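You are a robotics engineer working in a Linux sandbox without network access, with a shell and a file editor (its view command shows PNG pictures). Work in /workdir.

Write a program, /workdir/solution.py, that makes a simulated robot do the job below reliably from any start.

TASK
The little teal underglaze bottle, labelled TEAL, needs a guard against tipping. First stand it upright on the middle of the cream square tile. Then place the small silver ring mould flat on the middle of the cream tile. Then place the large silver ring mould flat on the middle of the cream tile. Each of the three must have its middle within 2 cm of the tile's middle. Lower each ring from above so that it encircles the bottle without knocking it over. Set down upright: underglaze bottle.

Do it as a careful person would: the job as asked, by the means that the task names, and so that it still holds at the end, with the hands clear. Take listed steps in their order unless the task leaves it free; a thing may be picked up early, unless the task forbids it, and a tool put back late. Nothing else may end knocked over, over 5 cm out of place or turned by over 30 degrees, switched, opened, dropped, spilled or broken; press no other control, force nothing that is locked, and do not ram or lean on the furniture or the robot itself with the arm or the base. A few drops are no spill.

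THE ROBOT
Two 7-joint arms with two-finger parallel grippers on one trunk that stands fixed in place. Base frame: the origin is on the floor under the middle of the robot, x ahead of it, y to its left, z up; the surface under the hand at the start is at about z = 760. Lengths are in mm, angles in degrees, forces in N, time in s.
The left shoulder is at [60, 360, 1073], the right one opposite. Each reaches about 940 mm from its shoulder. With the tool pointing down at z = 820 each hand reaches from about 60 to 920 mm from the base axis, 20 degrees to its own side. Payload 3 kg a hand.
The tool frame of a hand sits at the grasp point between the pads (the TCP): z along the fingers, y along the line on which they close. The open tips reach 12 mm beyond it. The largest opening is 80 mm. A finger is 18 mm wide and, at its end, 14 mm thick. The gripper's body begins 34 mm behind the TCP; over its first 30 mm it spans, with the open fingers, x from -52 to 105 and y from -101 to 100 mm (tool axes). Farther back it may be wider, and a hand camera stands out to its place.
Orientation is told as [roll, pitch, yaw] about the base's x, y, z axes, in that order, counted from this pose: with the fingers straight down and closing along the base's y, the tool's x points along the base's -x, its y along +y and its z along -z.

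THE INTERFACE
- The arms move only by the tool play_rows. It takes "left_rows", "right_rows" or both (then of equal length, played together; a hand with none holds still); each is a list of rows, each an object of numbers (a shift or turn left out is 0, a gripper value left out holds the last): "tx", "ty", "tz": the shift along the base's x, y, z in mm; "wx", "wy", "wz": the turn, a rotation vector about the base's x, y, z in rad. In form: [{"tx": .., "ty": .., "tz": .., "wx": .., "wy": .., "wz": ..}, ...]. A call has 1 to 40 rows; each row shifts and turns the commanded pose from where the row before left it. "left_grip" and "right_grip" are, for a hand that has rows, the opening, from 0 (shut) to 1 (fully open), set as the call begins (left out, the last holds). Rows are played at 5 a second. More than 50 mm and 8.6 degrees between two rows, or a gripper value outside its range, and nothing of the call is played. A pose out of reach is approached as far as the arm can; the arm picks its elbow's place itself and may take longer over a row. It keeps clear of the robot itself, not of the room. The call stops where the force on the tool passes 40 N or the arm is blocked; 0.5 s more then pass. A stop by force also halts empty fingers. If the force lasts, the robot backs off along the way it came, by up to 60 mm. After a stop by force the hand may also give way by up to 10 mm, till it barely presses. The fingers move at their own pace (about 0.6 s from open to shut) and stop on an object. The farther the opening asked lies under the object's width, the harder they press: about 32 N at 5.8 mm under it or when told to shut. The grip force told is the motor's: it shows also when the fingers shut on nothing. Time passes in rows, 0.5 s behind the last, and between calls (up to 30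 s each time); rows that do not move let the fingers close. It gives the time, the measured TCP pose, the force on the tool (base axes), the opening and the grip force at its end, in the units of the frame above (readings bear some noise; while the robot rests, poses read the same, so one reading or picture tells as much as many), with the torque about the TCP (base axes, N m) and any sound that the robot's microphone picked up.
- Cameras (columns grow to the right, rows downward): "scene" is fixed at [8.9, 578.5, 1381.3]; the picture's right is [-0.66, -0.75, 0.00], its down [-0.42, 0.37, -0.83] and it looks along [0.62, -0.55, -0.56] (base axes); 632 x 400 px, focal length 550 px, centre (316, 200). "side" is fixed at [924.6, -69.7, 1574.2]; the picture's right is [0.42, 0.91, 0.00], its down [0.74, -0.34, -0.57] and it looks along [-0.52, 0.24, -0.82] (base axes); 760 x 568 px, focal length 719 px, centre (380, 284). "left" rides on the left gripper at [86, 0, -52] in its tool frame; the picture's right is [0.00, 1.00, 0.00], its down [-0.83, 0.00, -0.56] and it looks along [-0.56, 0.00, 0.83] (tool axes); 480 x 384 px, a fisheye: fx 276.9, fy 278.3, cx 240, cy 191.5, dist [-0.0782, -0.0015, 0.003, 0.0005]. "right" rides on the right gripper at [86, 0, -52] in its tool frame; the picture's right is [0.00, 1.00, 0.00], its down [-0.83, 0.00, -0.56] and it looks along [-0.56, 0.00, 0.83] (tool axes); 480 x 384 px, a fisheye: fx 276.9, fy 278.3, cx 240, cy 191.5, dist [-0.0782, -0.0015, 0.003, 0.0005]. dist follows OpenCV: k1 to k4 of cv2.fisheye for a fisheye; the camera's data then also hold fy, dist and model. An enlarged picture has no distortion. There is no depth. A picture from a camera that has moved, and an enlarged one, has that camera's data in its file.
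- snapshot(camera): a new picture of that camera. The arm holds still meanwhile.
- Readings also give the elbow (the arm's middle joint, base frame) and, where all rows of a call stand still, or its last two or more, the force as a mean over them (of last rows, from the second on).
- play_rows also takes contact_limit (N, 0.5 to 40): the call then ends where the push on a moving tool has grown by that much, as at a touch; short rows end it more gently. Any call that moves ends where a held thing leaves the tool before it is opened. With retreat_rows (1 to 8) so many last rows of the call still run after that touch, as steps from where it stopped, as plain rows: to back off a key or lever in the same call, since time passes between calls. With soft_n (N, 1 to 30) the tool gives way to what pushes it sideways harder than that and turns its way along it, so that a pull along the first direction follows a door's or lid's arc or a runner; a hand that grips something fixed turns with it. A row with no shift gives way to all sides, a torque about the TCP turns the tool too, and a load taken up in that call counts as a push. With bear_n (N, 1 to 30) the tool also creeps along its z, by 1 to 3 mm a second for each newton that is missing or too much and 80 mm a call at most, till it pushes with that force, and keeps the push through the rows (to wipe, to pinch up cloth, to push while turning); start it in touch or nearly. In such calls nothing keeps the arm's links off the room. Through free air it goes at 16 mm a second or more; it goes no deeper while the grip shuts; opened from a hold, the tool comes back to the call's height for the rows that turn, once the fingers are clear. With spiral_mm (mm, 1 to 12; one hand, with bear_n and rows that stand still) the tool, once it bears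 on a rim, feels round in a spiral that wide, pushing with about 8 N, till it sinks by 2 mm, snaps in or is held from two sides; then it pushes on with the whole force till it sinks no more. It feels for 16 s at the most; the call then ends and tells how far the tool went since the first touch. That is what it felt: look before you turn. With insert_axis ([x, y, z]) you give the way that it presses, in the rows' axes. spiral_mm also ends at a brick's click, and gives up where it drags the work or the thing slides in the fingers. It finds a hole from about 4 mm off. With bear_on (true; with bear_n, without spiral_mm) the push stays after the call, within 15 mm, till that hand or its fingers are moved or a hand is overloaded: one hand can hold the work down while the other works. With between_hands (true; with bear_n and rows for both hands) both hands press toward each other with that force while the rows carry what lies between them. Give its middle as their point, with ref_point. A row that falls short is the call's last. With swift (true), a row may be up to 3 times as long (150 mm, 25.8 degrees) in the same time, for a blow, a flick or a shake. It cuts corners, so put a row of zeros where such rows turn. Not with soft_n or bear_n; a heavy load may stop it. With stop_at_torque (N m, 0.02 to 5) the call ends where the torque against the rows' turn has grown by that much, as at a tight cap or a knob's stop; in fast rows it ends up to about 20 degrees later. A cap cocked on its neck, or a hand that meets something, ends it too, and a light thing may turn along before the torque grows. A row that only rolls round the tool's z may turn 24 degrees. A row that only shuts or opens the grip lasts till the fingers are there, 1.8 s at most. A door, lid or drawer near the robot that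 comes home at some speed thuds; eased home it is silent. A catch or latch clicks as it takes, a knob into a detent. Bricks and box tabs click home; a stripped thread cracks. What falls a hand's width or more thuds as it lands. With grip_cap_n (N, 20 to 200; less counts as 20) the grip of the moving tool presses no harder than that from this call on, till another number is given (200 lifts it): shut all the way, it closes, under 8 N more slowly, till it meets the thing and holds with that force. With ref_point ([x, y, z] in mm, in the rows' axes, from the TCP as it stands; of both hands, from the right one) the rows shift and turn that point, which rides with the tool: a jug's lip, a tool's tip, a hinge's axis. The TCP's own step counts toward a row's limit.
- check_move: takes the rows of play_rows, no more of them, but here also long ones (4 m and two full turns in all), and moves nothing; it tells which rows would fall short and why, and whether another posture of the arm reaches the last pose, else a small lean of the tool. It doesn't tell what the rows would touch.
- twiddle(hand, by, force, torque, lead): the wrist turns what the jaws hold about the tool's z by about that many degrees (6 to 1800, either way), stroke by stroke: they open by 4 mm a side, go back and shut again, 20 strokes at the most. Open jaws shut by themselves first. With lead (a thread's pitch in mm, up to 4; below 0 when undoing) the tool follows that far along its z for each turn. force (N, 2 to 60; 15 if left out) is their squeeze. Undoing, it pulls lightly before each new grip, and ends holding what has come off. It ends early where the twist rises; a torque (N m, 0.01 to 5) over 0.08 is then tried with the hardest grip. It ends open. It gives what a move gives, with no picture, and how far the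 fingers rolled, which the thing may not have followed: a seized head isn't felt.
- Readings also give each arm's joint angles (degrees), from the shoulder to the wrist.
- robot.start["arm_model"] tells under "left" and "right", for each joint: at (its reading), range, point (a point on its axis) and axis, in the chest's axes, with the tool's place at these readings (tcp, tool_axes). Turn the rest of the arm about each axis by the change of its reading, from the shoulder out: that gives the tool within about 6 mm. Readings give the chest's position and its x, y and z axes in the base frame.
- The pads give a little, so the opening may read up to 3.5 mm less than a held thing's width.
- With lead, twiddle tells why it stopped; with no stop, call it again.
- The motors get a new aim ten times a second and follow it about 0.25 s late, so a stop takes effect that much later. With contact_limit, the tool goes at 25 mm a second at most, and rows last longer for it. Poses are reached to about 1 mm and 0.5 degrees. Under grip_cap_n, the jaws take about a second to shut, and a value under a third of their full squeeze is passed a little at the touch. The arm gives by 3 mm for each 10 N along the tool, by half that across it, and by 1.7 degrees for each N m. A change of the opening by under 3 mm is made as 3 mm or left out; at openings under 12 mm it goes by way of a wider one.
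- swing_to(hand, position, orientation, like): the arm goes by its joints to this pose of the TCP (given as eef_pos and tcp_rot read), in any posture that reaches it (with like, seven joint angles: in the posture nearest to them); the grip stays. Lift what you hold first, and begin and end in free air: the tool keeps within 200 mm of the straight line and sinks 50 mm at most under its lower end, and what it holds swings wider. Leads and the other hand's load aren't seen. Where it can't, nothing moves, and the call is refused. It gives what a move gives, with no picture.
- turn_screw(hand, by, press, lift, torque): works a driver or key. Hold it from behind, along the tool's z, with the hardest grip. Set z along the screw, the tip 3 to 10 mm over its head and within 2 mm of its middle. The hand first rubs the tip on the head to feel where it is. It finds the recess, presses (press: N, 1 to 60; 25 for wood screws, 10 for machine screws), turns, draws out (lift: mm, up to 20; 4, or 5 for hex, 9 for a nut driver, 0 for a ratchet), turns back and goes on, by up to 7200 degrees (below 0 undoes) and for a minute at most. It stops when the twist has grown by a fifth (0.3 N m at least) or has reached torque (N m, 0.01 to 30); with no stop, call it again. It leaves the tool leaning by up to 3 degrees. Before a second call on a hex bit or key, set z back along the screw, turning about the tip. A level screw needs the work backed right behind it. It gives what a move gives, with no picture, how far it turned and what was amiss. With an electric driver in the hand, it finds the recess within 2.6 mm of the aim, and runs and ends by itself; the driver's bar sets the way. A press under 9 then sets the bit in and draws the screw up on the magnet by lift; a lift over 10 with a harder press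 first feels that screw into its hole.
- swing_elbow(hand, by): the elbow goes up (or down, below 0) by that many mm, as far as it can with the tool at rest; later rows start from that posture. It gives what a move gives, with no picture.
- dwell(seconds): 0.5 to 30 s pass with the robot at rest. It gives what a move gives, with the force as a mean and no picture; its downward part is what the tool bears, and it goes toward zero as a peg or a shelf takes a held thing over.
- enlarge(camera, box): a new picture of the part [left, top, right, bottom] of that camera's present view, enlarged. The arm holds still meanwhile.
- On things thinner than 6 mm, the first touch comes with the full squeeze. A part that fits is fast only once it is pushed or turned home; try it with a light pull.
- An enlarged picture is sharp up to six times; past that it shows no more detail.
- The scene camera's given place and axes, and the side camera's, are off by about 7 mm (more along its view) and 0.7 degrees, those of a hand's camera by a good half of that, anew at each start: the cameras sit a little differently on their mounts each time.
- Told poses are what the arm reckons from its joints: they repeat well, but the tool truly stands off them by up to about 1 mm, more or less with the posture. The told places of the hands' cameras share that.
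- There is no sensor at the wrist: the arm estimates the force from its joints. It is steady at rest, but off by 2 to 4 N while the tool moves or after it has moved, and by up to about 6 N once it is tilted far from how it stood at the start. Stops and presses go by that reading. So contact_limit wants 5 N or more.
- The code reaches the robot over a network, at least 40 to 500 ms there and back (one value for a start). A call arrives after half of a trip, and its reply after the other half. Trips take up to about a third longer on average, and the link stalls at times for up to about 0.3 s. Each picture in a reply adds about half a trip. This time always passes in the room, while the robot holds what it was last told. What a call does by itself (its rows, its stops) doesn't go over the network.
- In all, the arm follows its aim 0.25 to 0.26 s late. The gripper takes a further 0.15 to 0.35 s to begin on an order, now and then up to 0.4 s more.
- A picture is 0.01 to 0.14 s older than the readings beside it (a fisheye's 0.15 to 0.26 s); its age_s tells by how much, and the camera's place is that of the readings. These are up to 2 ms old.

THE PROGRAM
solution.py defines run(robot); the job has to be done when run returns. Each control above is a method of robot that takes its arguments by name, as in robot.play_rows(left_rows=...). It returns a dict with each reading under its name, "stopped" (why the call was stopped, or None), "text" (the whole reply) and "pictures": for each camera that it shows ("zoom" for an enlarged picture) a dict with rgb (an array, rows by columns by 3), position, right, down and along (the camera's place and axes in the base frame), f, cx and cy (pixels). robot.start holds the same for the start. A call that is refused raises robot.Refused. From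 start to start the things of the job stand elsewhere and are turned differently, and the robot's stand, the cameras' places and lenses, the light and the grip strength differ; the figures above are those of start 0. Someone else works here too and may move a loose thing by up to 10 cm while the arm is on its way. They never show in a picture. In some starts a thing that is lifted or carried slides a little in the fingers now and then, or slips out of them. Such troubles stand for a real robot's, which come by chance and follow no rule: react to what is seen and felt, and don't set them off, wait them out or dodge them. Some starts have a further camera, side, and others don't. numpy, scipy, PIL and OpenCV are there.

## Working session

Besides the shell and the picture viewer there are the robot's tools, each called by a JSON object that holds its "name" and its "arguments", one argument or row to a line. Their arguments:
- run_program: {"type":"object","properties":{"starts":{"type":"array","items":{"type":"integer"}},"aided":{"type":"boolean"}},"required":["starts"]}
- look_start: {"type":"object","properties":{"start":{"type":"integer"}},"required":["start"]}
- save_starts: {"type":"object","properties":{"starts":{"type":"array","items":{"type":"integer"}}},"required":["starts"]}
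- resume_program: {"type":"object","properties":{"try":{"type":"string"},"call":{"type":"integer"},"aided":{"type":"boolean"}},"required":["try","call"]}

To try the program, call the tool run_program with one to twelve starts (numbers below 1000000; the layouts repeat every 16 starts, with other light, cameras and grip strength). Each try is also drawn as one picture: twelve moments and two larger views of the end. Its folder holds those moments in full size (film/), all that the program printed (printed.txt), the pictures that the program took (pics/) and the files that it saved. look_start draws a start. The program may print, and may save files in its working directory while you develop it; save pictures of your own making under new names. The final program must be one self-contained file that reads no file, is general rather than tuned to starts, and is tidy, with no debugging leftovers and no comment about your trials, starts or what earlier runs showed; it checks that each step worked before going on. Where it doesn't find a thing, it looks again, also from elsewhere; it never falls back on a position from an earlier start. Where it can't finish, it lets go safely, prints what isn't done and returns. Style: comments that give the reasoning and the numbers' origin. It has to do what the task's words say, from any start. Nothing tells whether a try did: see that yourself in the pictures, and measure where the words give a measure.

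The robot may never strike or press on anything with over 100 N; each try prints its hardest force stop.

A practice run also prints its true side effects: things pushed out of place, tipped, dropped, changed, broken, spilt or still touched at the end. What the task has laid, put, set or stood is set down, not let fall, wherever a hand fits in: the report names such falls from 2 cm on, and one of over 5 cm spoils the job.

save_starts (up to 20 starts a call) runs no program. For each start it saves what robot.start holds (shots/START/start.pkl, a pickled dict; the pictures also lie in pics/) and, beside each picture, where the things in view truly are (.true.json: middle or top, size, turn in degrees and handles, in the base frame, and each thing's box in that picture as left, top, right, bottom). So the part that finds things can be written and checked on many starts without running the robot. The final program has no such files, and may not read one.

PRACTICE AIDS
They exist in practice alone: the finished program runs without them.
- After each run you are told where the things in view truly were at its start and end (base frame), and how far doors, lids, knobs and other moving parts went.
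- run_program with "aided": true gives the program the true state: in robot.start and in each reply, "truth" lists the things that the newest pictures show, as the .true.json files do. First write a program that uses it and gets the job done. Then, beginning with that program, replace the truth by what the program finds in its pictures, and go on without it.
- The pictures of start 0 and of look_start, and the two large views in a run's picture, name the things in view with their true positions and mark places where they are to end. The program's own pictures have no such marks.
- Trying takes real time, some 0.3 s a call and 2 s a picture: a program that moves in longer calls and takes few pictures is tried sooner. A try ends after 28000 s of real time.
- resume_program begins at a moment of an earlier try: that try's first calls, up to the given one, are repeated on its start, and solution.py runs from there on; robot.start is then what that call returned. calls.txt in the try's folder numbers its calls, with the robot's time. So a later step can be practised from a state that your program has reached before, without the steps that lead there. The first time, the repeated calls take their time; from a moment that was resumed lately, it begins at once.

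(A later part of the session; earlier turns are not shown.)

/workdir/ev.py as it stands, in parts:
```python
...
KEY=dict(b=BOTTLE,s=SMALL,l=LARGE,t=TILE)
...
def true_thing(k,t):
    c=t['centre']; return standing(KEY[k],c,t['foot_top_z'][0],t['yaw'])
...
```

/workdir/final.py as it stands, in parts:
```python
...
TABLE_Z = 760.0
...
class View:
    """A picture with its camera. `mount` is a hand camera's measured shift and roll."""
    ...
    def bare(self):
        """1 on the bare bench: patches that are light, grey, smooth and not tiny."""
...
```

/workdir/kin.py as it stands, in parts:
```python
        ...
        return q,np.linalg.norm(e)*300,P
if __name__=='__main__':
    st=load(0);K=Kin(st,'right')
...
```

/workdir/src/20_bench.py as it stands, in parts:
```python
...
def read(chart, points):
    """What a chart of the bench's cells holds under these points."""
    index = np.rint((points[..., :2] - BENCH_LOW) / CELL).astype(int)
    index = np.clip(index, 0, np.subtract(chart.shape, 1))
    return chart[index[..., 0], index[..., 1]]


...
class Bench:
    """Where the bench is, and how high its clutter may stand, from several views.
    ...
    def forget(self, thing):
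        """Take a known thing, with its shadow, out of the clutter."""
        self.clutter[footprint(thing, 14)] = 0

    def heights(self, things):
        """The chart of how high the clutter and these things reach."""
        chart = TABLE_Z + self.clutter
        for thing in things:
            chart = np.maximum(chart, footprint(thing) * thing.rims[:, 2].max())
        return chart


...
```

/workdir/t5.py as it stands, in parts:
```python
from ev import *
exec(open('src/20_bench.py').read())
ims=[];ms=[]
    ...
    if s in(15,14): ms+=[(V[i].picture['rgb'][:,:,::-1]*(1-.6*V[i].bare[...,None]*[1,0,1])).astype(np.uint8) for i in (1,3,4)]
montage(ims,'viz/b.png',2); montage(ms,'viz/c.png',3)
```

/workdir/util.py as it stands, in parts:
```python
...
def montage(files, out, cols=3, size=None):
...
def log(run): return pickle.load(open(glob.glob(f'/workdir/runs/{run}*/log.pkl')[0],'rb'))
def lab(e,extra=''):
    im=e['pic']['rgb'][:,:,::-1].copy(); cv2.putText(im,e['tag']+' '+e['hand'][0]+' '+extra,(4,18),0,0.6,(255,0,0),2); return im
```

```bash
cd /workdir; cat src/40_job.py
```

```text
# --------------------------------------------------------------------- the job

ORDER = (BOTTLE, SMALL, LARGE)

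# The hand's lowest corner hangs 17 mm under the TCP, so a grip 27 mm up clears the bench
# by 10 mm. The bottle is gripped above its middle, and so hangs upright by itself.
GRIP_HEIGHT = {BOTTLE: 45.0, SMALL: 27.0, LARGE: 27.0}
SHORT_OF_AXIS = 5.0  # still well on the pads, and the palm stays 7 mm off the cap
LOOK_Z = 920.0  # the hand then clears the bottle on the tile by over 50 mm

STATIONS = ((560, 150), (710, 290), REST)  # from where each hand surveys the bench
SEARCH_LOW, SEARCH_HIGH = np.array([420.0, -640.0]), np.array([960.0, 640.0])

# A true match in a close view scores 0.2 or more above these, a false one stays under them.
CONFIRMED = {BOTTLE: 0.42, SMALL: 0.62, LARGE: 0.62, TILE: 0.62}
PLAUSIBLE = {BOTTLE: 0.4, SMALL: 0.6, LARGE: 0.6, TILE: 0.6}  # the same for the survey

TOLERANCE = 16.0  # the task's 20 mm, less the error of measuring
CENTRED = 8.0  # a bottle this near the middle leaves the large ring wholly on the tile
MOST_ROUNDS = 20


@dataclass
class Plan:
    cost: float
    arm: Arm
    posture: int
    pick_heading: float
    put_heading: float


def grip_place(thing, heading):
    return thing.at(GRIP_HEIGHT[thing.kind]) - SHORT_OF_AXIS * flat(heading)


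class Job:
    def __init__(self, robot):
        self.robot = robot
        self.arms = [Arm(robot, "left"), Arm(robot, "right")]
        self.things = {}
        self.bench = None
        self.placed = set()  # things that were set down on the tile and then seen there
        self.tries = dict.fromkeys(ORDER, 0)
        self.doubted = []  # things that the survey found, but a close look did not

    # Looking

    def survey(self, offset):
        """Look over the bench with both hands, from their stations moved by this offset."""
        views = []
        for arm in self.arms:
            for station in STATIONS:
                arm.go_high(station if station == REST else np.add(station, offset))
                views.append(arm.look())
        self.bench = Bench(views)
        for kind in (TILE, BOTTLE, LARGE, SMALL):
            self.find(views, kind, SEARCH_LOW, SEARCH_HIGH)
        for thing in self.things.values():
            self.bench.forget(thing)

    def find(self, views, kind, low, high):
        """Note where a thing stands in these wide views, or forget it if they don't show it."""
        known = self.things.pop(kind, None)

        def belief(thing):
            score = thing.score
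            score -= 0.2 * sum(d.kind == kind and apart(d.foot, thing.foot) < 15 for d in self.doubted)
            if known is not None and apart(known.foot, thing.foot) < 6:
                return score + 0.15
            if kind == SMALL and LARGE in self.things:  # half of a large rim looks like a small one
                score -= 0.15 * (apart(self.things[LARGE].foot, thing.foot) < RADIUS[LARGE])
            return score

        best = max(locate(views, kind, low, high, self.things.get(TILE), [known] if known else [],
                          self.things.get(BOTTLE)), key=belief, default=None)
        if best is not None and belief(best) > PLAUSIBLE[kind]:
            # What was measured close up is worth more, as long as it is still there.
            unmoved = kind in self.placed and known and apart(known.foot, best.foot) < 6
            self.things[kind] = known if unmoved else best

    def confirm(self, view, kind, slack=4, **hidden):
        """Measure a thing anew in a close view; False if it isn't where it was thought to be."""
        thing = self.things[kind]
        if kind != BOTTLE:
            hidden.setdefault("bottle", self.things.get(BOTTLE))
        if kind in (SMALL, LARGE):
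            thing = fit_leaning(view, thing, (slack, slack, 0), **hidden)
        else:
            thing = fit(view, thing, (slack, slack, 0), (0, 0, 4 * (kind == TILE)), **hidden)
        if thing.score > CONFIRMED[kind]:
            self.things[kind] = thing
        return thing.score > CONFIRMED[kind]

    def check_load(self, arm):
        """See how the load lies in the hand now, since it may have slid. Returns the view."""
        kind = arm.load.kind
        if not arm.holding:
            raise Setback(f"the {kind} is not in the hand")
        view = arm.look(arm.position, 55)
        expected = arm.carried()
        best = (fit if kind == BOTTLE else fit_leaning)(view, expected, (2, 2, 3))
        if best.edge < 0.6:
            hinge = arm.axes[:, 1]
            for tilt in (0, 15, -15, 30, -30):
                turn = Rotation.from_rotvec(tilt * hinge, degrees=True).as_matrix()
                for slide in (0, 10, 20, 30):
                    start = expected.moved(-slide * UP, turn, arm.position)
                    other = fit(view, start, (3, 3, 4), (4 * abs(hinge) if tilt else (0, 0, 0)))
                    if other.score > best.score + 0.05:
                        best = other
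        if best.edge < 0.4:
            raise Setback(f"I can't see how the {kind} lies in the hand")
        arm.hold(best)
        return view

    # Deciding

    def in_place(self, kind):
        if kind not in self.placed or kind not in self.things or TILE not in self.things:
            return False
        thing = self.things[kind]
        # Until a ring is round it, the bottle is easily set down a second time.
        strict = kind == BOTTLE and self.placed == {BOTTLE} and self.tries[kind] < 3
        return (thing.tilt < 5 and abs(thing.foot[2] - TILE_Z) < 5
                and apart(thing.foot, self.things[TILE].foot) < (CENTRED if strict else TOLERANCE))

    def open_steps(self):
        return [kind for kind in ORDER if not self.in_place(kind)]

    @staticmethod
    def guides(kind):
        """What a thing is centred on: the tile, or whatever it has to pass over."""
        return ORDER[:ORDER.index(kind)] or (TILE,)

    def goal(self, kind):
        place = np.mean([self.things[guide].foot for guide in self.guides(kind)], 0)
        return standing(kind, place, TILE_Z)

    def next_move(self, kind):
        """The move that comes next toward placing this thing: its kind, plan and free spot."""
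        for needed in (TILE, kind):
            if needed not in self.things:
                raise Setback(f"I can't find the {needed}")
        thing, goal = self.things[kind], self.goal(kind)
        for other in ORDER[:ORDER.index(kind):-1]:  # a later ring may be in the way
            ring = self.things.get(other)
            if ring and (apart(ring.foot, thing.foot) < RADIUS[other]
                         or apart(ring.foot, goal.foot) < RADIUS[other] + RADIUS[kind] + 15):
                return other, *self.plan_aside(ring, goal)
        plan = self.plan(thing, goal)
        if plan:
            return kind, plan, None
        return kind, *self.plan_aside(thing, goal)  # the other arm takes it on from there

    def room(self, *without):
        return Room(self.bench.heights(t for k, t in self.things.items() if k not in without))

    def nested(self, thing):
        """The thing's kind, and whatever stands inside it."""
        return [thing.kind, *(kind for kind in ORDER if kind in self.things
                              and apart(self.things[kind].foot, thing.foot) < RADIUS[thing.kind])]

    @staticmethod
    def best_heading(arm, posture, thing, room):
        """The cost and heading of the roomiest way for this hand to hold a thing there."""
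        options = [(np.inf, 0.0)]
        for twist in range(25, 91, 5):
            if arm.reaches(thing.foot, twist):
                heading = arm.heading_at(thing.foot, posture * twist)
                points = arm.body(grip_place(thing, heading), heading, WORK_LEAN, posture)
                # All else equal: an easy wrist, and a hand that comes from the bench's front.
                ease = abs(twist - 40) / 30 + max(abs(heading) - 45, 0) / 20
                options.append((room.crowding(points) + ease, heading))
        return min(options)

    def plan(self, thing, goal):
        """The roomiest way for one arm to take a thing to a goal, or None."""
        ends = [(end, self.room(*self.nested(end))) for end in (thing, goal)]
        plans = []
        for arm in self.arms:
            for posture in POSTURES:
                pick, put = (self.best_heading(arm, posture, *end) for end in ends)
                stretch = max(apart(end.foot, arm.shoulder) for end, _ in ends)
                cost = pick[0] + put[0] + (posture != 1) + max(stretch - 750, 0) / 50
                plans.append(Plan(cost, arm, posture, pick[1], put[1]))
        best = min(plans, key=lambda plan: plan.cost)
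        return best if np.isfinite(best.cost) else None

    def free_spots(self, kind, near, arms):
        """Bare places in reach of these arms, the roomy ones near a point first."""
        taken = self.bench.heights(t for k, t in self.things.items() if k != kind) > TABLE_Z
        space = np.minimum(CELL * ndimage.distance_transform_edt(~taken), self.bench.from_edge)
        cells, space = CELLS[::4, ::4].reshape(-1, 3), space[::4, ::4].ravel()
        cost = np.linalg.norm(cells - near, axis=1) + 6 * np.maximum(RADIUS[kind] + 60 - space, 0)
        return [standing(kind, cells[i], TABLE_Z) for i in np.argsort(cost)
                if space[i] > RADIUS[kind] + 15 and all(arm.reaches(cells[i], 60) for arm in arms)]

    def plan_aside(self, thing, goal):
        """A plan, and a spot near the goal, to set a thing down where both arms reach it."""
        options = []
        for spot in self.free_spots(thing.kind, goal.foot, self.arms)[:30]:
            there, onward = self.plan(thing, spot), self.plan(spot, goal)
            if there and onward:
                options.append((there.cost + onward.cost + len(options) / 10, there, spot))
        if not options:
            raise Setback(f"I can't reach the {thing.kind} and its place")
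        return min(options, key=lambda option: option[0])[1:]

    # Moving

    def travel(self, arm, place, heading, room, lean=WORK_LEAN, step=15.0):
        """Go straight to a place, but higher wherever the hand or its load needs that."""
        count = int(apart(arm.aim, place) / 12 + abs(heading - arm.heading) / 4) + 2
        path = np.linspace([*arm.aim, arm.heading, arm.lean], [*place, heading, lean], count)
        safe = [pose[2] + room.lift(self.moving_points(arm, pose)) for pose in path]
        path[:, 2] = np.maximum(path[:, 2], ndimage.maximum_filter1d(safe, 3))
        arm.follow(path, step)

    @staticmethod
    def moving_points(arm, pose):
        points = arm.body(pose[:3], *pose[3:], arm.posture)
        if arm.load is None:
            return points
        load = arm.carried(pose[:3], tool_axes(*pose[3:]))
        return np.vstack([points, load.foot, load.rims])

    def look_closely(self, arm, thing, heading):
        """A view of the thing from just behind and above, where its side shows too."""
        place = thing.foot - 60 * flat(heading)
        self.travel(arm, [*place[:2], LOOK_Z], heading, self.room(), step=35)
        return arm.look(thing.middle, 90)

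    def pick(self, arm, kind, heading):
        rough = self.things[kind]
        if not self.confirm(self.look_closely(arm, rough, heading), kind, slack=6):
            self.doubted.append(rough)
            raise Setback(f"the {kind} is not where I saw it")
        # It may be moved while the hand comes, so look once more at the last moment.
        room = self.room(*self.nested(self.things[kind]))
        hover = grip_place(self.things[kind], heading) + 45 * UP
        self.travel(arm, hover - 20 * flat(heading), heading, room)
        if not self.confirm(arm.look(self.things[kind].at(HEIGHT[kind]), 70), kind):
            raise Setback(f"the {kind} is no longer where I saw it")
        place = grip_place(self.things[kind], heading)
        self.travel(arm, place + 45 * UP, heading, room)
        self.placed.discard(kind)
        if not arm.shift(place - arm.aim, step=6, contact=8):
            raise Setback(f"the hand met something on its way down to the {kind}")
        arm.grip(0)
        arm.hold(self.things.pop(kind))
        if not arm.holding:
            raise Setback(f"the jaws missed the {kind}")
        # Lift until it is seen to be clear: it may stay behind and slide in the fingers.
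        for _ in range(4):
            lift = self.room().lift(arm.carried().rims)
            if lift < 4:
                break
            arm.shift(lift * UP, step=10)
            self.check_load(arm)

    def carry(self, arm, goal, heading):
        """Bring the load over the goal, as upright as the hand can lean and as low as is safe."""
        axis = arm.load.axes[:, 2]
        # Leaning further, the hand would meet the bench; leaning less, the cap.
        lean = float(np.clip(bearing((-axis[2], axis[0])), 50, 70 if goal.kind == BOTTLE else 61))
        place = goal.middle - arm.carried(np.zeros(3), tool_axes(heading, lean)).middle
        room = self.room()
        place[2] += room.lift(self.moving_points(arm, np.array([*place, heading, lean])))
        self.travel(arm, place, heading, room, lean)

    def aim_at_goal(self, arm, heading):
        """Carry the load over its goal, and centre it on what the camera sees past it."""
        kind = arm.load.kind
        for _ in range(4):
            self.carry(arm, self.goal(kind), heading)
            view = self.check_load(arm)
            hidden = dict(bottle=arm.carried(), lowest=FINGER_SLOPE) if kind == BOTTLE else {}
            if not all([self.confirm(view, guide, **hidden) for guide in self.guides(kind)]):
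                self.find_goal_again(arm, kind)
            elif kind != BOTTLE and arm.carried().tilt > 6:
                continue
            elif self.room().lift(arm.carried().rims) < 12:
                arm.shift((self.goal(kind).middle - arm.carried().middle) * [1, 1, 0], step=5)
                return
        raise Setback(f"I can't line the {kind} up with its place")

    def find_goal_again(self, arm, kind):
        """Step back and look for what may have been moved by up to 100 mm."""
        around = self.things[TILE].foot[:2]
        self.travel(arm, arm.aim - 130 * flat(arm.heading), arm.heading, self.room(), arm.lean)
        views = [arm.look()]
        earlier = ORDER[:ORDER.index(kind)]
        last_seen = dict(self.things)
        for other in (TILE, *earlier):
            self.find(views, other, around - 130, around + 130)
        ready = TILE in self.things and all(self.in_place(other) for other in earlier)
        self.things = {**last_seen, **self.things}
        if not ready:
            raise Setback(f"the place for the {kind} has changed")

    @staticmethod
    def lower(arm, level, contact=5):
        """Lower the load until it touches, at most 3 mm past the level it should stand on."""
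        arm.shift((level - 3 - arm.carried().rims[:, 2].min()) * UP, step=5, contact=contact)

    def put(self, arm, heading):
        """Set the load down at its goal; let go only once it is seen to stand on the tile."""
        kind = arm.load.kind
        # The force reading drifts by up to 4 N, so a stop may be a false one.
        for contact in (5, 6, 8):
            self.aim_at_goal(arm, heading)
            self.lower(arm, TILE_Z, contact)
            self.check_load(arm)
            if arm.carried().rims[:, 2].min() < TILE_Z + 4:
                break
        else:
            raise Setback(f"the {kind} does not go down to the tile")
        self.release(arm)
        self.tries[kind] += 1
        view = self.look_closely(arm, self.things[kind], heading)
        seen = [other for other in (TILE, *ORDER[:ORDER.index(kind) + 1])
                if self.confirm(view, other)]
        if kind in seen:
            self.placed.add(kind)

    def put_aside(self, arm, spot, heading):
        self.carry(arm, spot, heading)
        self.lower(arm, TABLE_Z, contact=6)
        self.release(arm)

    def release(self, arm):
        """Let go, and draw the fingers back and up from the thing."""
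        if arm.holding:
            foot = arm.carried().foot
            self.things[arm.load.kind] = standing(arm.load.kind, foot,
                                                  support(self.things.get(TILE), foot))
        arm.let_go()
        arm.shift(45 * UP - 15 * flat(arm.heading), step=10)

    def move(self, kind, plan, spot):
        arm = plan.arm
        arm.take_posture(plan.posture)
        self.pick(arm, kind, plan.pick_heading)
        if spot is None:
            self.put(arm, plan.put_heading)
        else:
            self.put_aside(arm, spot, plan.put_heading)

    def clear(self, arm):
        """Get the hand empty and back to rest, whatever state a step left it in."""
        if arm.holding:
            room = self.room()
            spots = self.free_spots(arm.load.kind, arm.carried().foot, [arm])[:20]
            options = [(*self.best_heading(arm, arm.posture, spot, room), spot) for spot in spots]
            if options:
                _, heading, spot = min(options, key=lambda option: round(option[0] / 3))
                self.put_aside(arm, spot, heading)
            else:
                self.lower(arm, TABLE_Z)
        if arm.width < OPEN - 3:
            self.release(arm)
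        arm.load = None
        if arm.aim[2] < LOOK_Z:
            arm.shift((LOOK_Z - arm.aim[2]) * UP, step=20)
        arm.rest()


def run(robot):
    job = Job(robot)
    setbacks = 0
    for _ in range(MOST_ROUNDS):
        try:
            for arm in job.arms:
                job.clear(arm)
            for arm in job.arms:
                if job.bench is None and arm.mount is None:
                    arm.measure_camera()
                    arm.rest()
            # After each setback in a row, look from somewhat different places.
            job.survey(50 * flat(110 * setbacks)[:2] * (setbacks > 0))
            if not job.open_steps():
                print("Done: the bottle stands on the tile inside both rings.")
                return
            job.move(*job.next_move(job.open_steps()[0]))
            setbacks = 0
        except (Setback, robot.Refused) as setback:
            print(f"Looking again: {setback}.")
            setbacks += 1
            if setbacks > 6:
                break
    for arm in job.arms:
        job.clear(arm)
    print("Not done: " + ", ".join(job.open_steps()) + ".")
```

```bash
cd /workdir; cat dev.py util.py ev.py; cat runs/011_start15/full.txt | cut -c1-220
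```

```text
# ---- development harness (not part of the final program)
import pickle, sys, traceback
LOG=[]; TRUE={}; _f=open('full.txt','w')
_N={'underglaze bottle':BOTTLE,'bisque tile':TILE,'small ring mould':SMALL,'large ring mould':LARGE}
_K={BOTTLE:'b',TILE:'t',SMALL:'s',LARGE:'l'}
_print=print
def say(*a): _f.write(' '.join(map(str,a))+'\n'); _f.flush()
def print(*a): say('PRINT',*a); _print(*a)
def _i(v): return str(np.round(np.asarray(v,float)).astype(int).tolist()).replace(' ','')
def _t(t):
    if t is None: return 'None'
    s=f'{_K[t.kind]}{_i(t.foot)}'+(f't{t.tilt:.0f}' if t.tilt>1 else '')
    if t.kind in TRUE:
        T=TRUE[t.kind]; s+=f"d{_i(t.at(38 if t.kind==BOTTLE else HEIGHT[t.kind]/2)-T['centre'])}"+(f"T{T['tilt']}" if T['tilt']%180 else '')
    return s+f' {t.edge:.2f}/{t.colour:.1f}'
class _R:
    def __init__(s,r): s.r=r; s.start=r.start; s.Refused=r.Refused; s.note(r.start)
    def note(s,rep):
        s.clock=rep.get('clock',0)
        for t in rep.get('truth',[]):
            if t['name'] in _N and 'centre' in t:
                k=_N[t['name']]; o=TRUE.get(k)
                if o and not k in HELD and np.linalg.norm(np.subtract(o['centre'],t['centre']))>6: say(f'  !! {k} moved',o['centre'],t['centre'],t['tilt'])
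                TRUE[k]=t
    def __getattr__(s,n):
        def f(**kw):
            rep=getattr(s.r,n)(**kw); s.note(rep); CALLS[0]+=1
            if rep.get('stopped'): say('   stop:',rep['stopped'][:90])
            for k in rep:
                if 'sound' in k or 'heard' in k: say('   ',k,rep[k])
            return rep
        return f
HELD=set(); CALLS=[0]
def _wrap(cls,name,after=None,before=None):
    f=getattr(cls,name)
    def g(self,*a,**k):
        if before: before(self,*a,**k)
        r=f(self,*a,**k)
        if after: after(r,self,*a,**k)
        return r
    setattr(cls,name,g)
def _look(v,arm,*a):
    tag=sys._getframe(2).f_code.co_name
    LOG.append(dict(tag=tag,hand=arm.name,pic=v.picture,mount=v.mount if hasattr(v,'mount') else arm.mount,truth=dict(TRUE),call=CALLS[0],load=arm.load and (arm.load.kind,arm.load.foot,arm.load.axes),read={k:x for k,x in arm.reply.items() if k not in('pictures','truth','text')}))
_wrap(Arm,'look',_look)
_wrap(Arm,'hold',lambda r,a,t:(HELD.add(t.kind),say(f'   #{len(LOG)-1} hold',_t(t),'in',_i(a.load.foot@tool_axes(0,55).T),'w',a.width,'F',_i(a.reply[a.name+'_ft_force']))))
_wrap(Arm,'let_go',lambda r,a:HELD.clear())
_wrap(Arm,'measure_camera',lambda r,a:say('mount',a.name,a.mount and a.mount[0].round(1)))
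_wrap(Job,'survey',lambda r,j,o:say(f'{j.robot.clock:.0f}s c{CALLS[0]} #{len(LOG)-1} survey',' | '.join(_t(t) for t in j.things.values()),'open',[_K[k] for k in j.open_steps()]))
_wrap(Job,'confirm',lambda r,j,v,k,**kw:say(f'   #{len(LOG)-1} {sys._getframe(2).f_code.co_name}',_t(j.things[k]) if r else 'NOT '+k))
_wrap(Job,'move',None,lambda j,k,p,s:say('move',k,p.arm.name,p.posture,round(p.pick_heading),round(p.put_heading),'cost',round(p.cost,1),s and _t(s)))
_run=run
def run(robot):
    try: _run(_R(robot))
    except BaseException: say(traceback.format_exc()); raise
    finally: pickle.dump(LOG,open('log.pkl','wb'))
import pickle, json, glob, numpy as np, cv2, os
def load(s):
    return pickle.load(open(f'/workdir/shots/{s}/start.pkl','rb'))
def truth(s):
    T={}
    for f in glob.glob(f'/workdir/shots/{s}/pics/*.true.json'):
        for t in json.load(open(f))['things']:
            T.setdefault(t['name'],t)
    return T
def montage(files, out, cols=3, size=None):
    ims=[cv2.imread(f) if isinstance(f,str) else f for f in files]
    h=max(i.shape[0] for i in ims); w=max(i.shape[1] for i in ims)
    if size: 
        ims=[cv2.resize(i,None,fx=min(size[0]/i.shape[1],size[1]/i.shape[0]),fy=min(size[0]/i.shape[1],size[1]/i.shape[0]),interpolation=cv2.INTER_AREA) for i in ims]; w,h=size
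    rows=(len(ims)+cols-1)//cols
    M=np.zeros((rows*h,cols*w,3),np.uint8)
    for k,i in enumerate(ims):
        i=i[:h,:w]; M[k//cols*h:k//cols*h+i.shape[0],k%cols*w:k%cols*w+i.shape[1]]=i
    cv2.imwrite(out,M)
def pic(path):
    p=json.load(open(path[:-4]+'.json'))
    for k in ('position','right','down','along','dist'):
        if k in p: p[k]=np.array(p[k])
    p['rgb']=cv2.imread(path)[:,:,::-1].copy(); return p
def log(run): return pickle.load(open(glob.glob(f'/workdir/runs/{run}*/log.pkl')[0],'rb'))
def lab(e,extra=''):
    im=e['pic']['rgb'][:,:,::-1].copy(); cv2.putText(im,e['tag']+' '+e['hand'][0]+' '+extra,(4,18),0,0.6,(255,0,0),2); return im
from util import *
import time
exec(open('src/00_head.py').read()+open('src/10_vision.py').read())
KEY=dict(b=BOTTLE,s=SMALL,l=LARGE,t=TILE)
np.set_printoptions(precision=2,suppress=True,linewidth=200)
def true_thing(k,t):
    c=t['centre']; return standing(KEY[k],c,t['foot_top_z'][0],t['yaw'])
def draw(view,things):
    im=view.picture['rgb'][:,:,::-1].copy()
    for t in things:
        for u in view.project(Outline(view,t).points): cv2.circle(im,(int(u[0]*16+8),int(u[1]*16+8)),10,(0,0,255),-1,cv2.LINE_AA,4)
    return im
def pad_mount(e,PAD=(2.7,39.0,89.4)):
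    p=e['pic']; v=cv2.GaussianBlur(p['rgb'].max(2).astype(np.float32),(0,0),1); b=[]
    for s in (-1,1):
        c=np.array([s*45,41.5,91.]); u=np.array([p['cx'],p['cy']])+p['f']*c[:2]/c[2]; r=int(p['f']*.22)
        x0,y0=max(0,int(u[0])-r),max(0,int(u[1])-r); w=v[y0:int(u[1])+r,x0:int(u[0])+r]
        if w.size==0: return
        lo,hi=np.percentile(w,[10,65]); m=(w<lo+.4*(hi-lo)).astype(np.uint8)
        m=cv2.morphologyEx(cv2.morphologyEx(m,cv2.MORPH_CLOSE,np.ones((5,5))),cv2.MORPH_OPEN,np.ones((5,5)))
        n,l,st,ce=cv2.connectedComponentsWithStats(m); i=1+np.argmax(st[1:,4])
        b.append([(ce[i][0]+x0-p['cx'])/p['f'],(ce[i][1]+y0-p['cy'])/p['f'],st[i,3]/p['f']])
        if st[i,0]+x0==0: return
    b=np.array(b); d=(e['read'][e['hand']+'_gripper_width']+2*PAD[0])/np.linalg.norm(b[1,:2]-b[0,:2])
    if (abs(b[:,2]*d-23)>1.2).any(): return
    roll=Rotation.from_euler('z',np.arctan2(*(b[1,:2]-b[0,:2])[::-1])).as_matrix()
    return np.array([0,PAD[1],PAD[2]])-roll.T@(np.r_[b[:,:2].mean(0),1]*d),roll
def old_runs():
    for r in ['004']+[f'005_start{s}' for s in range(1,7)]:
        L=log(r); M={}
        for e in L:
            if e['tag'].endswith('hover') and e['hand'] not in M:
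                m=pad_mount(e)
                if m: M[e['hand']]=m
        yield r,L,M
NM=dict(b='underglaze bottle',t='bisque tile',s='small ring mould',l='large ring mould')
mount left [-0.5 -0.5 -4. ]
mount right [ 4.9 -3.4 -2. ]
0s c32 #11 survey t[562,-188,760]d[1,4,0] 0.63/1.0 | b[652,21,760]d[2,1,0] 0.44/0.7 | l[707,-98,760]d[0,2,0] 0.52/0.9 | s[601,-397,760]d[1,1,0] 0.51/1.0 open ['b', 's', 'l']
move teal bottle right -1 118 44 cost 7.3 None
   #12 pick b[648,20,760]d[-2,0,0] 0.53/0.8
   #13 pick b[649,19,760]d[-1,-1,0] 0.65/0.0
   #13 hold b[649,19,760]d[0,0,0] 0.65/0.0 in [5,0,-46] w 34.2 F [1,2,-1]
   #14 hold b[649,18,777]d[-1,-1,-1] 0.75/0.0 in [4,0,-47] w 34.2 F [0,0,-3]
   #15 hold b[561,-188,789]d[-1,-2,-1] 0.85/0.0 in [3,0,-46] w 34.2 F [2,1,0]
   #15 aim_at_goal t[559,-192,760]d[-2,0,0] 0.79/1.0
   stop: stopped in row 5 (right hand): the force on the tool changed by as much as was asked; the 
   #16 hold b[558,-193,768]d[-1,-1,-1] 0.87/0.0 in [4,0,-46] w 34.2 F [1,1,2]
   #17 put t[559,-191,760]d[-2,1,0] 0.64/1.0
   #17 put b[557,-189,769]d[-1,1,0] 0.57/0.7
0s c72 #23 survey t[562,-187,760]d[1,5,0] 0.62/1.0 | b[557,-189,769]d[-1,1,0] 0.57/0.7 | l[707,-98,760]d[0,2,0] 0.52/0.9 | s[602,-397,760]d[2,1,0] 0.52/1.0 open ['s', 'l']
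move small ring right 1 -69 -6 cost 7.3 None
   #24 pick s[600,-399,760]d[0,-1,0] 0.78/1.0
   #25 pick s[600,-399,760]d[0,-1,0] 0.82/0.8
   #25 hold s[600,-399,760]d[0,-1,0] 0.82/0.8 in [5,0,-27] w 48.2 F [0,0,1]
   #26 hold s[599,-399,865]d[-1,-1,0] 0.66/1.0 in [4,-1,-28] w 48.2 F [2,0,-2]
   #27 hold s[557,-189,943]d[-1,-1,-1] 0.66/1.0 in [4,-1,-29] w 47.9 F [0,0,-1]
   #27 aim_at_goal b[558,-189,769]d[0,1,0] 0.64/0.0
   stop: stopped in row 36 (right hand): the force on the tool changed by as much as was asked; the
PRINT Looking again: I can't see how the small ring lies in the hand.
0s c109 #34 survey t[563,-188,760]d[2,4,0] 0.63/1.0 | b[558,-189,769]d[0,1,0] 0.64/0.0 | l[707,-98,760]d[0,2,0] 0.51/0.9 | s[693,-306,760]d[3,3,0] 0.55/1.0 open ['s', 'l']
move small ring right 1 -20 -6 cost 3.9 None
   #35 pick s[690,-309,760]d[0,0,0] 0.81/1.0
   #36 pick s[690,-310,760]d[0,-1,0] 0.79/1.0
   #36 hold s[690,-310,760]d[0,-1,0] 0.79/1.0 in [7,0,-27] w 47.9 F [2,-1,2]
   #37 hold s[689,-310,777]d[-1,-1,0] 0.68/1.0 in [7,-1,-28] w 47.9 F [3,-1,-1]
   #38 hold s[554,-187,933]t4d[0,0,-1]T5 0.70/1.0 in [4,0,-37] w 47.6 F [2,0,0]
   #38 aim_at_goal b[559,-189,769]d[1,1,0] 0.60/0.0
   stop: stopped in row 34 (right hand): the force on the tool changed by as much as was asked; the
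PRINT Looking again: I can't see how the small ring lies in the hand.
   stop: stopped in row 6 (right hand): the force on the tool changed by as much as was asked; the 
0s c146 #45 survey t[560,-189,760]d[-1,3,0] 0.59/1.0 | b[559,-189,769]d[1,1,0] 0.60/0.0 | l[707,-98,760]d[0,2,0] 0.55/1.0 | s[690,-308,760]d[0,2,0] 0.64/1.0 open ['s', 'l']
move small ring right 1 -20 -21 cost 1.2 None
   #46 pick s[689,-309,760]d[-1,1,0] 0.80/1.0
   #47 pick s[689,-310,760]d[-1,0,0] 0.78/1.0
   #47 hold s[689,-310,760]d[-1,-1,0] 0.78/1.0 in [5,-1,-27] w 47.6 F [1,0,1]
   #48 hold s[689,-309,777]d[-1,0,-1] 0.68/1.0 in [5,-1,-28] w 47.6 F [1,-1,-2]
   #49 hold s[559,-188,861]t2d[-1,0,0]T2 0.69/1.0 in [4,0,-33] w 47.6 F [3,-2,-1]
   #49 aim_at_goal b[557,-190,769]d[-1,0,0] 0.72/0.0
   stop: stopped in row 19 (right hand): the force on the tool changed by as much as was asked; the
   #50 hold s[549,-194,779]t18d[-4,-1,8]T2 0.43/0.2 in [-2,-7,-24] w 47.6 F [1,-2,2]
   #51 put t[562,-191,760]d[1,1,0] 0.65/1.0
   #51 put b[558,-190,769]d[0,0,0] 0.64/0.9
   #51 put s[559,-190,769]d[0,0,0] 0.73/0.4
0s c181 #57 survey t[562,-187,760]d[1,5,0] 0.58/1.0 | b[558,-190,769]d[0,0,0] 0.64/0.9 | l[707,-99,760]d[0,1,0] 0.52/0.9 | s[559,-190,769]d[0,0,0] 0.73/0.4 open ['l']
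move large ring right -1 57 44 cost 3.1 None
   #58 pick l[705,-100,760]d[-2,0,0] 0.75/1.0
   #59 pick l[706,-100,759]d[-1,0,-1] 0.78/1.0
   #59 hold l[706,-100,759]d[-1,0,-1] 0.78/1.0 in [5,0,-28] w 67.8 F [0,1,1]
   #60 hold l[705,-101,779]d[0,-1,0] 0.71/1.0 in [5,0,-27] w 68.0 F [1,-1,-2]
   #61 hold l[559,-189,866]d[-1,-1,-1]T1 0.74/1.0 in [5,0,-28] w 67.2 F [3,1,0]
   #61 aim_at_goal b[557,-190,769]d[-1,0,0] 0.83/0.0
   #61 aim_at_goal s[559,-188,751]t6d[-1,1,-18] 0.86/0.5
   stop: stopped in row 21 (right hand): the force on the tool changed by as much as was asked; the
   #62 hold l[557,-190,768]t3d[0,-1,-1] 0.63/0.1 in [4,0,-28] w 67.2 F [3,-2,3]
   #63 put t[560,-191,760]d[-1,1,0] 0.57/0.9
   #63 put b[557,-190,769]d[-1,0,0] 0.70/0.9
   #63 put s[563,-188,771]t11d[1,2,1] 0.84/0.5
   #63 put l[557,-188,769]d[-1,1,0] 0.75/0.5
0s c219 #69 survey t[562,-188,760]d[1,4,0] 0.56/0.9 | b[557,-190,769]d[-1,0,0] 0.70/0.9 | l[557,-188,769]d[-1,1,0] 0.75/0.5 | s[563,-188,771]t11d[1,2,1] 0.84/0.5 open ['s']
move large ring right -1 44 50 cost 2.1 l[730,-110,760]d[172,79,-9] 0.00/0.0
   #70 pick l[557,-188,769]d[-1,1,0] 0.74/0.5
   #71 pick l[557,-188,768]d[-1,0,-1] 0.81/0.0
   #71 hold l[557,-188,768]d[-1,-1,-1] 0.81/0.0 in [5,0,-27] w 67.2 F [2,1,1]
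   #72 hold l[557,-188,866]d[-1,-1,-1] 0.73/1.0 in [5,0,-27] w 67.2 F [1,-1,0]
0s c253 #78 survey t[563,-186,760]d[2,6,0] 0.60/1.0 | b[557,-190,769]d[-1,0,0] 0.70/0.9 | l[732,-107,760]d[1,2,0] 0.53/1.0 | s[563,-188,771]t11d[1,2,1] 0.84/0.5 open ['s', 'l']
move small ring left 1 18 17 cost 1.7 None
   #79 pick s[564,-192,770]t11d[2,-1,0] 0.81/0.5
   #80 pick s[564,-192,770]t11d[2,-1,0] 0.72/0.0
   #80 hold s[564,-192,770]t11d[2,1,0] 0.72/0.0 in [9,-1,-27] w 48.7 F [-4,-2,0]
   #81 hold s[558,-192,869]d[0,-1,-1] 0.75/1.0 in [4,0,-29] w 48.4 F [-3,-3,-2]
   #82 hold s[557,-191,867]d[-1,0,-1] 0.75/1.0 in [4,0,-29] w 48.4 F [-4,-3,-1]
   #82 aim_at_goal b[557,-191,769]d[-1,-1,0] 0.66/0.0
PRINT Looking again: I can't see how the small ring lies in the hand.
   stop: stopped in row 31 (left hand): the force on the tool changed by as much as was asked; the 
0s c290 #89 survey t[563,-188,760]d[2,4,0] 0.61/1.0 | b[557,-191,769]d[-1,-1,0] 0.66/0.0 | l[732,-107,760]d[1,2,0] 0.52/1.0 | s[713,12,760]d[2,3,0] 0.58/1.0 open ['s', 'l']
move small ring right -1 60 44 cost 5.2 None
   #90 pick s[709,10,760]d[-2,1,0] 0.78/1.0
   #91 pick s[709,10,760]d[-2,1,0] 0.82/1.0
   #91 hold s[709,10,760]d[0,0,0] 0.82/1.0 in [5,0,-26] w 47.6 F [2,-1,1]
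   #92 hold s[708,10,778]d[-1,0,-1] 0.69/1.0 in [5,0,-27] w 47.6 F [0,-2,-1]
   #93 hold s[557,-192,866]d[-1,-1,0]T1 0.66/1.0 in [5,0,-27] w 47.6 F [2,-2,-1]
   #93 aim_at_goal b[557,-190,769]d[-1,0,0] 0.53/0.0
   stop: stopped in row 7 (right hand): the force on the tool changed by as much as was asked; the 
   #94 hold s[558,-190,838]d[-1,0,-1]T1 0.70/1.0 in [5,-1,-27] w 47.6 F [0,-2,0]
   #95 hold s[557,-191,866]d[-1,-1,-1]T1 0.68/1.0 in [5,0,-27] w 47.6 F [0,-1,-1]
   #95 aim_at_goal b[557,-190,769]d[-1,0,0] 0.56/0.0
   stop: stopped in row 21 (right hand): the force on the tool changed by as much as was asked; the
PRINT Looking again: I can't see how the small ring lies in the hand.
   stop: stopped in row 16 (right hand): the force on the tool changed by as much as was asked; the
0s c336 #102 survey t[561,-189,760]d[0,3,0] 0.57/1.0 | b[557,-190,769]d[-1,0,0] 0.56/0.0 | l[732,-108,760]d[1,1,0] 0.52/1.0 | s[692,-247,760]d[1,2,0] 0.61/1.0 open ['s', 'l']
move small ring right -1 55 44 cost 2.9 None
   #103 pick s[689,-249,760]d[-2,0,0] 0.79/1.0
   #104 pick s[690,-250,760]d[-1,-1,0] 0.76/1.0
   #104 hold s[690,-250,760]d[0,-1,0] 0.76/1.0 in [5,0,-27] w 48.4 F [1,0,0]
   #105 hold s[689,-250,777]d[-1,-1,-1] 0.71/1.0 in [5,0,-28] w 48.4 F [1,-3,-2]
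   #106 hold s[557,-190,866]t2d[-1,-1,-1]T1 0.74/1.0 in [5,0,-27] w 48.2 F [4,-2,-1]
   #106 aim_at_goal b[557,-190,769]d[-1,0,0] 0.50/0.0
   stop: stopped in row 20 (right hand): the force on the tool changed by as much as was asked; the
PRINT Looking again: I can't see how the small ring lies in the hand.
   stop: stopped in row 10 (right hand): the force on the tool changed by as much as was asked; the
0s c376 #113 survey t[562,-186,760]d[1,6,0] 0.64/1.0 | b[557,-190,769]d[-1,0,0] 0.50/0.0 | l[731,-107,760]d[0,2,0] 0.52/0.9 | s[671,-267,760]d[0,0,0] 0.59/1.0 open ['s', 'l']
move small ring right -1 54 49 cost 2.8 None
   #114 pick s[670,-267,760]d[-1,0,0] 0.78/1.0
   #115 pick s[670,-268,760]d[-1,-1,0] 0.78/1.0
   #115 hold s[670,-268,760]d[-1,-1,0] 0.78/1.0 in [5,0,-27] w 47.9 F [0,-2,2]
   #116 hold s[670,-268,778]d[-1,-1,0] 0.68/1.0 in [5,0,-27] w 47.9 F [2,-1,-2]
   #117 hold s[557,-190,866]d[-1,-1,0] 0.68/1.0 in [5,0,-27] w 47.9 F [3,-3,0]
   #117 aim_at_goal b[557,-190,769]d[-1,0,0] 0.55/0.0
   stop: stopped in row 20 (right hand): the force on the tool changed by as much as was asked; the
PRINT Looking again: I can't see how the small ring lies in the hand.
   stop: stopped in row 10 (right hand): the force on the tool changed by as much as was asked; the
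0s c416 #124 survey t[563,-187,760]d[2,5,0] 0.64/1.0 | b[557,-190,769]d[-1,0,0] 0.55/0.0 | l[731,-107,760]d[0,2,0] 0.53/0.9 | s[672,-268,760]d[2,2,0] 0.53/0.9 open ['s', 'l']
move small ring right -1 89 54 cost 6.9 None
   #125 pick s[668,-270,760]d[-2,0,0] 0.77/1.0
   #126 pick s[669,-270,760]d[-1,0,0] 0.82/1.0
   #126 hold s[669,-270,760]d[0,0,0] 0.82/1.0 in [5,0,-27] w 48.4 F [1,0,-1]
   #127 hold s[668,-270,973]d[0,0,-1] 0.68/1.0 in [5,0,-27] w 48.4 F [0,-2,-2]
   #128 hold s[557,-190,866]d[-1,0,-1] 0.69/1.0 in [5,0,-27] w 48.4 F [1,-3,1]
   #128 aim_at_goal b[557,-190,769]d[-1,0,0] 0.57/0.0
   stop: stopped in row 21 (right hand): the force on the tool changed by as much as was asked; the
   #129 hold s[548,-186,783]t18d[-6,0,13] 0.42/0.1 in [3,10,-13] w 48.4 F [0,-2,2]
   #130 hold s[562,-193,860]t4d[-1,-1,0]T5 0.71/1.0 in [5,1,-28] w 48.4 F [2,-1,-1]
   #130 aim_at_goal b[556,-190,769]d[-2,0,0] 0.55/0.9
   stop: stopped in row 19 (right hand): the force on the tool changed by as much as was asked; the
PRINT Looking again: I can't see how the small ring lies in the hand.
   stop: stopped in row 5 (right hand): the force on the tool changed by as much as was asked; the 
0s c462 #137 survey t[561,-189,760]d[0,3,0] 0.59/1.0 | b[556,-190,769]d[-2,0,0] 0.55/0.9 | l[729,-108,760]d[-2,1,0] 0.52/1.0 | s[732,-247,760]d[1,2,0] 0.63/1.0 open ['s', 'l']
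move small ring right 1 -45 -21 cost 1.4 None
   #138 pick s[731,-249,760]d[0,0,0] 0.80/1.0
   #139 pick s[730,-249,760]d[-1,0,0] 0.81/1.0
   #139 hold s[730,-249,760]d[-1,0,0] 0.81/1.0 in [5,-1,-27] w 48.4 F [1,-2,-1]
   #140 hold s[730,-250,778]d[0,-1,0] 0.73/1.0 in [5,-1,-28] w 48.4 F [2,-2,-2]
   #141 hold s[556,-190,866]d[0,-1,-1] 0.72/1.0 in [5,-1,-28] w 48.4 F [2,-1,-1]
   #141 aim_at_goal b[558,-191,769]d[0,-1,0] 0.63/0.0
   stop: stopped in row 20 (right hand): the force on the tool changed by as much as was asked; the
PRINT Looking again: I can't see how the small ring lies in the hand.
   stop: stopped in row 5 (right hand): the force on the tool changed by as much as was asked; the 
0s c498 #148 survey t[562,-186,760]d[1,6,0] 0.63/1.0 | b[558,-191,769]d[0,-1,0] 0.63/0.0 | l[731,-106,760]d[0,3,0] 0.54/0.9 | s[610,-65,760]d[1,4,0] 0.54/1.0 open ['s', 'l']
move small ring right -1 118 49 cost 35.4 None
   #149 pick s[607,-70,760]d[-2,-1,0] 0.79/1.0
   #150 pick s[606,-70,760]d[-3,-1,0] 0.81/0.9
   stop: stopped in row 29 (right hand): the force on the tool changed by as much as was asked; the
PRINT Looking again: the hand met something on its way down to the small ring.
PRINT Not done: small ring, large ring.
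```

```bash
cd /workdir; cat > t11.py <<'E'
from ev import *
L=log('011_start15')
montage([lab(L[i],str(i)) for i in (27,28,39,50,61,62,63,150,149)],'viz/a.png',3,(480,480))
E
python3 t11.py && echo ok; ls runs/011_start15; cat runs/011_start15/printed.txt | tail -5; nproc
```

```text
ok
calls.txt
film
film.png
full.txt
log.pkl
pics
printed.txt
solution.py
Looking again: I can't see how the small ring lies in the hand.
Looking again: I can't see how the small ring lies in the hand.
Looking again: I can't see how the small ring lies in the hand.
Looking again: the hand met something on its way down to the small ring.
Not done: small ring, large ring.
2
```

View /workdir/viz/a.png

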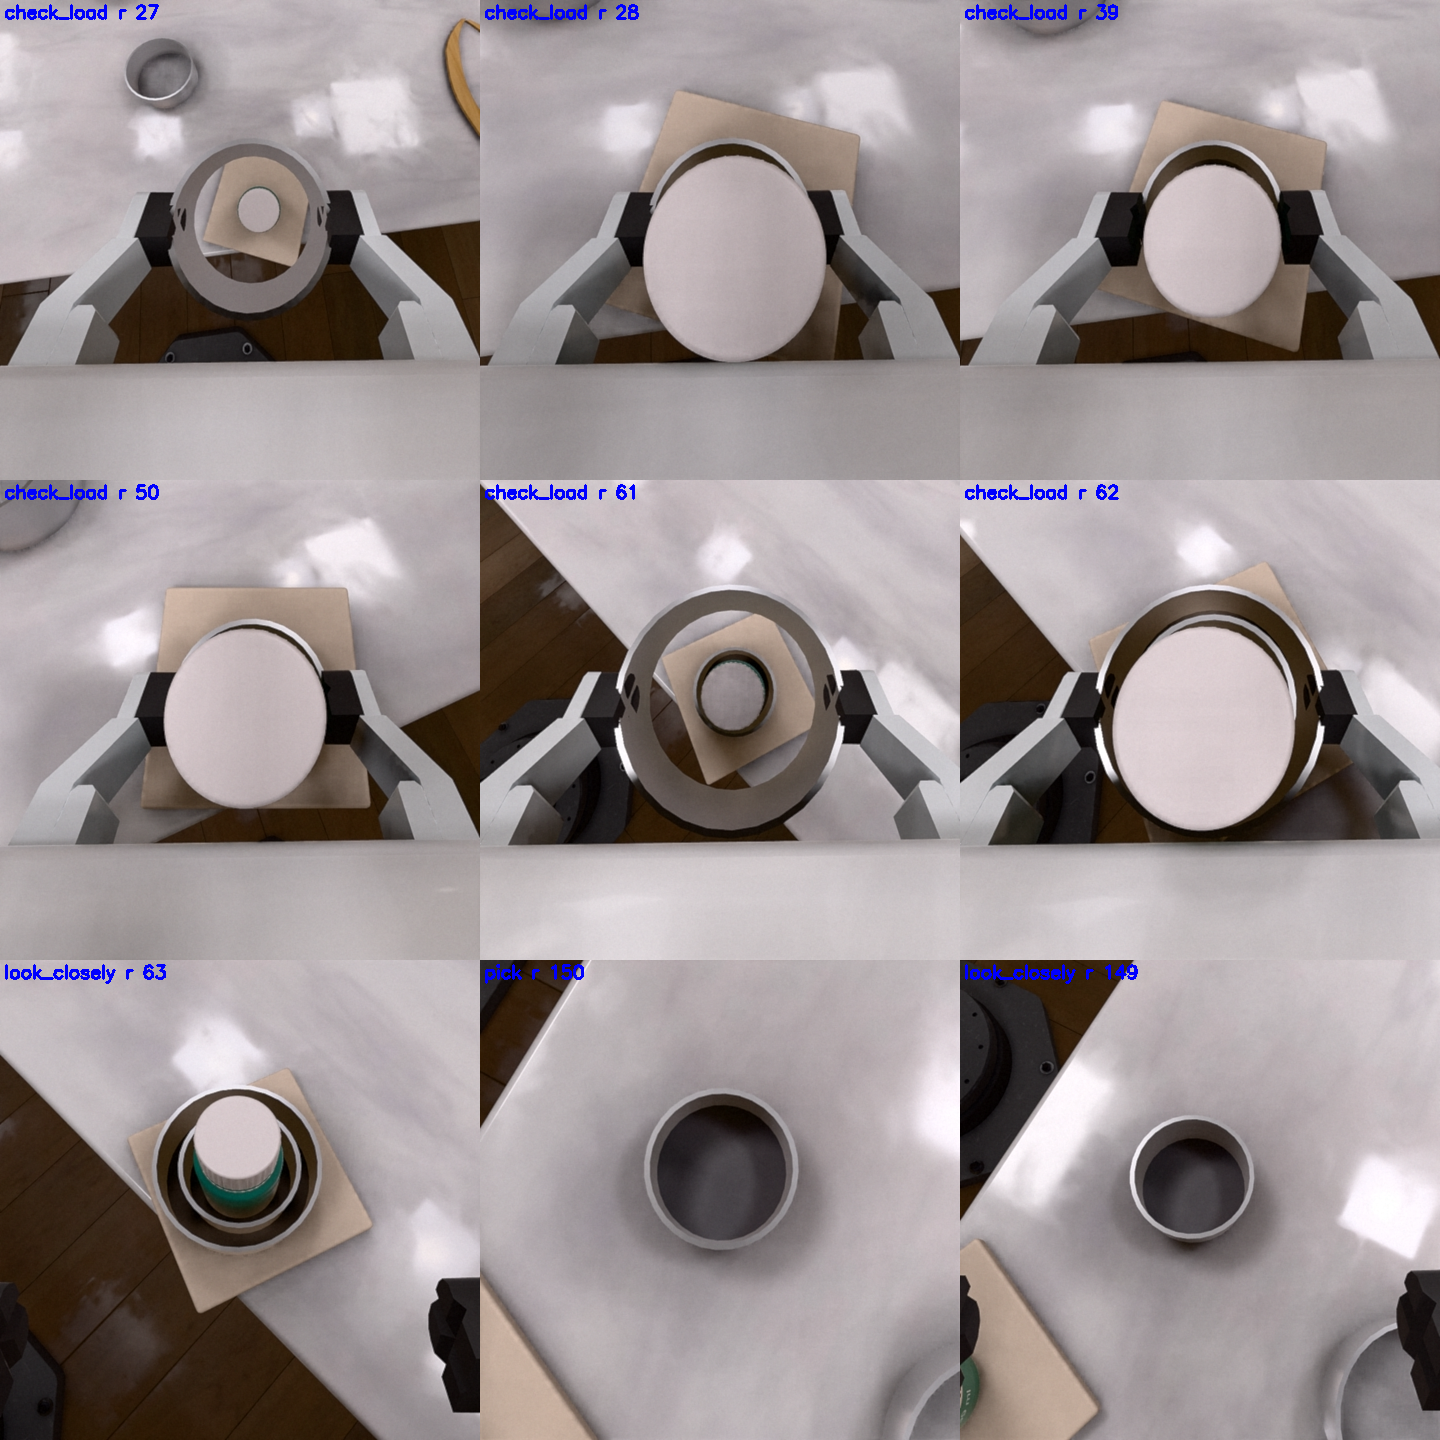

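```bash
cd /workdir; cat > hm.py <<'E'
from ev import *
exec(open('src/20_bench.py').read())
def views_of(L,last): return [View(e['pic'],e['mount']) for e in L[last-5:last+1]]
def things_of(e):
    inv={v:k for k,v in KEY.items()}
    return [true_thing(inv[k],t) for k,t in e['truth'].items()]
def chart_im(b,things,title=''):
    h=b.heights(things)-TABLE_Z
    im=cv2.applyColorMap(np.clip(h*1.25,0,255).astype(np.uint8),cv2.COLORMAP_JET); im[h==0]=255; im[b.from_edge==0]=128
    im=cv2.resize(im[::-1,::-1],None,fx=3,fy=3,interpolation=cv2.INTER_NEAREST).copy()
    cv2.putText(im,title,(4,18),0,0.6,(0,0,0),2)
    return im
if __name__=='__main__':
    L=log('011_start15'); ims=[]
    for last in (23,34,124,148):
        b=Bench(views_of(L,last)); T=things_of(L[last])
        for t in T: b.forget(t)
        ims.append(chart_im(b,T,str(last)))
    montage(ims,'viz/a.png',2)
    V=views_of(L,148)
    montage([v.picture['rgb'][:,:,::-1] for v in V]+[(v.bare[...,None]*255*np.ones(3)).astype(np.uint8) for v in V],'viz/b.png',3)
E
python3 hm.py && echo ok
```

```text
ok
```

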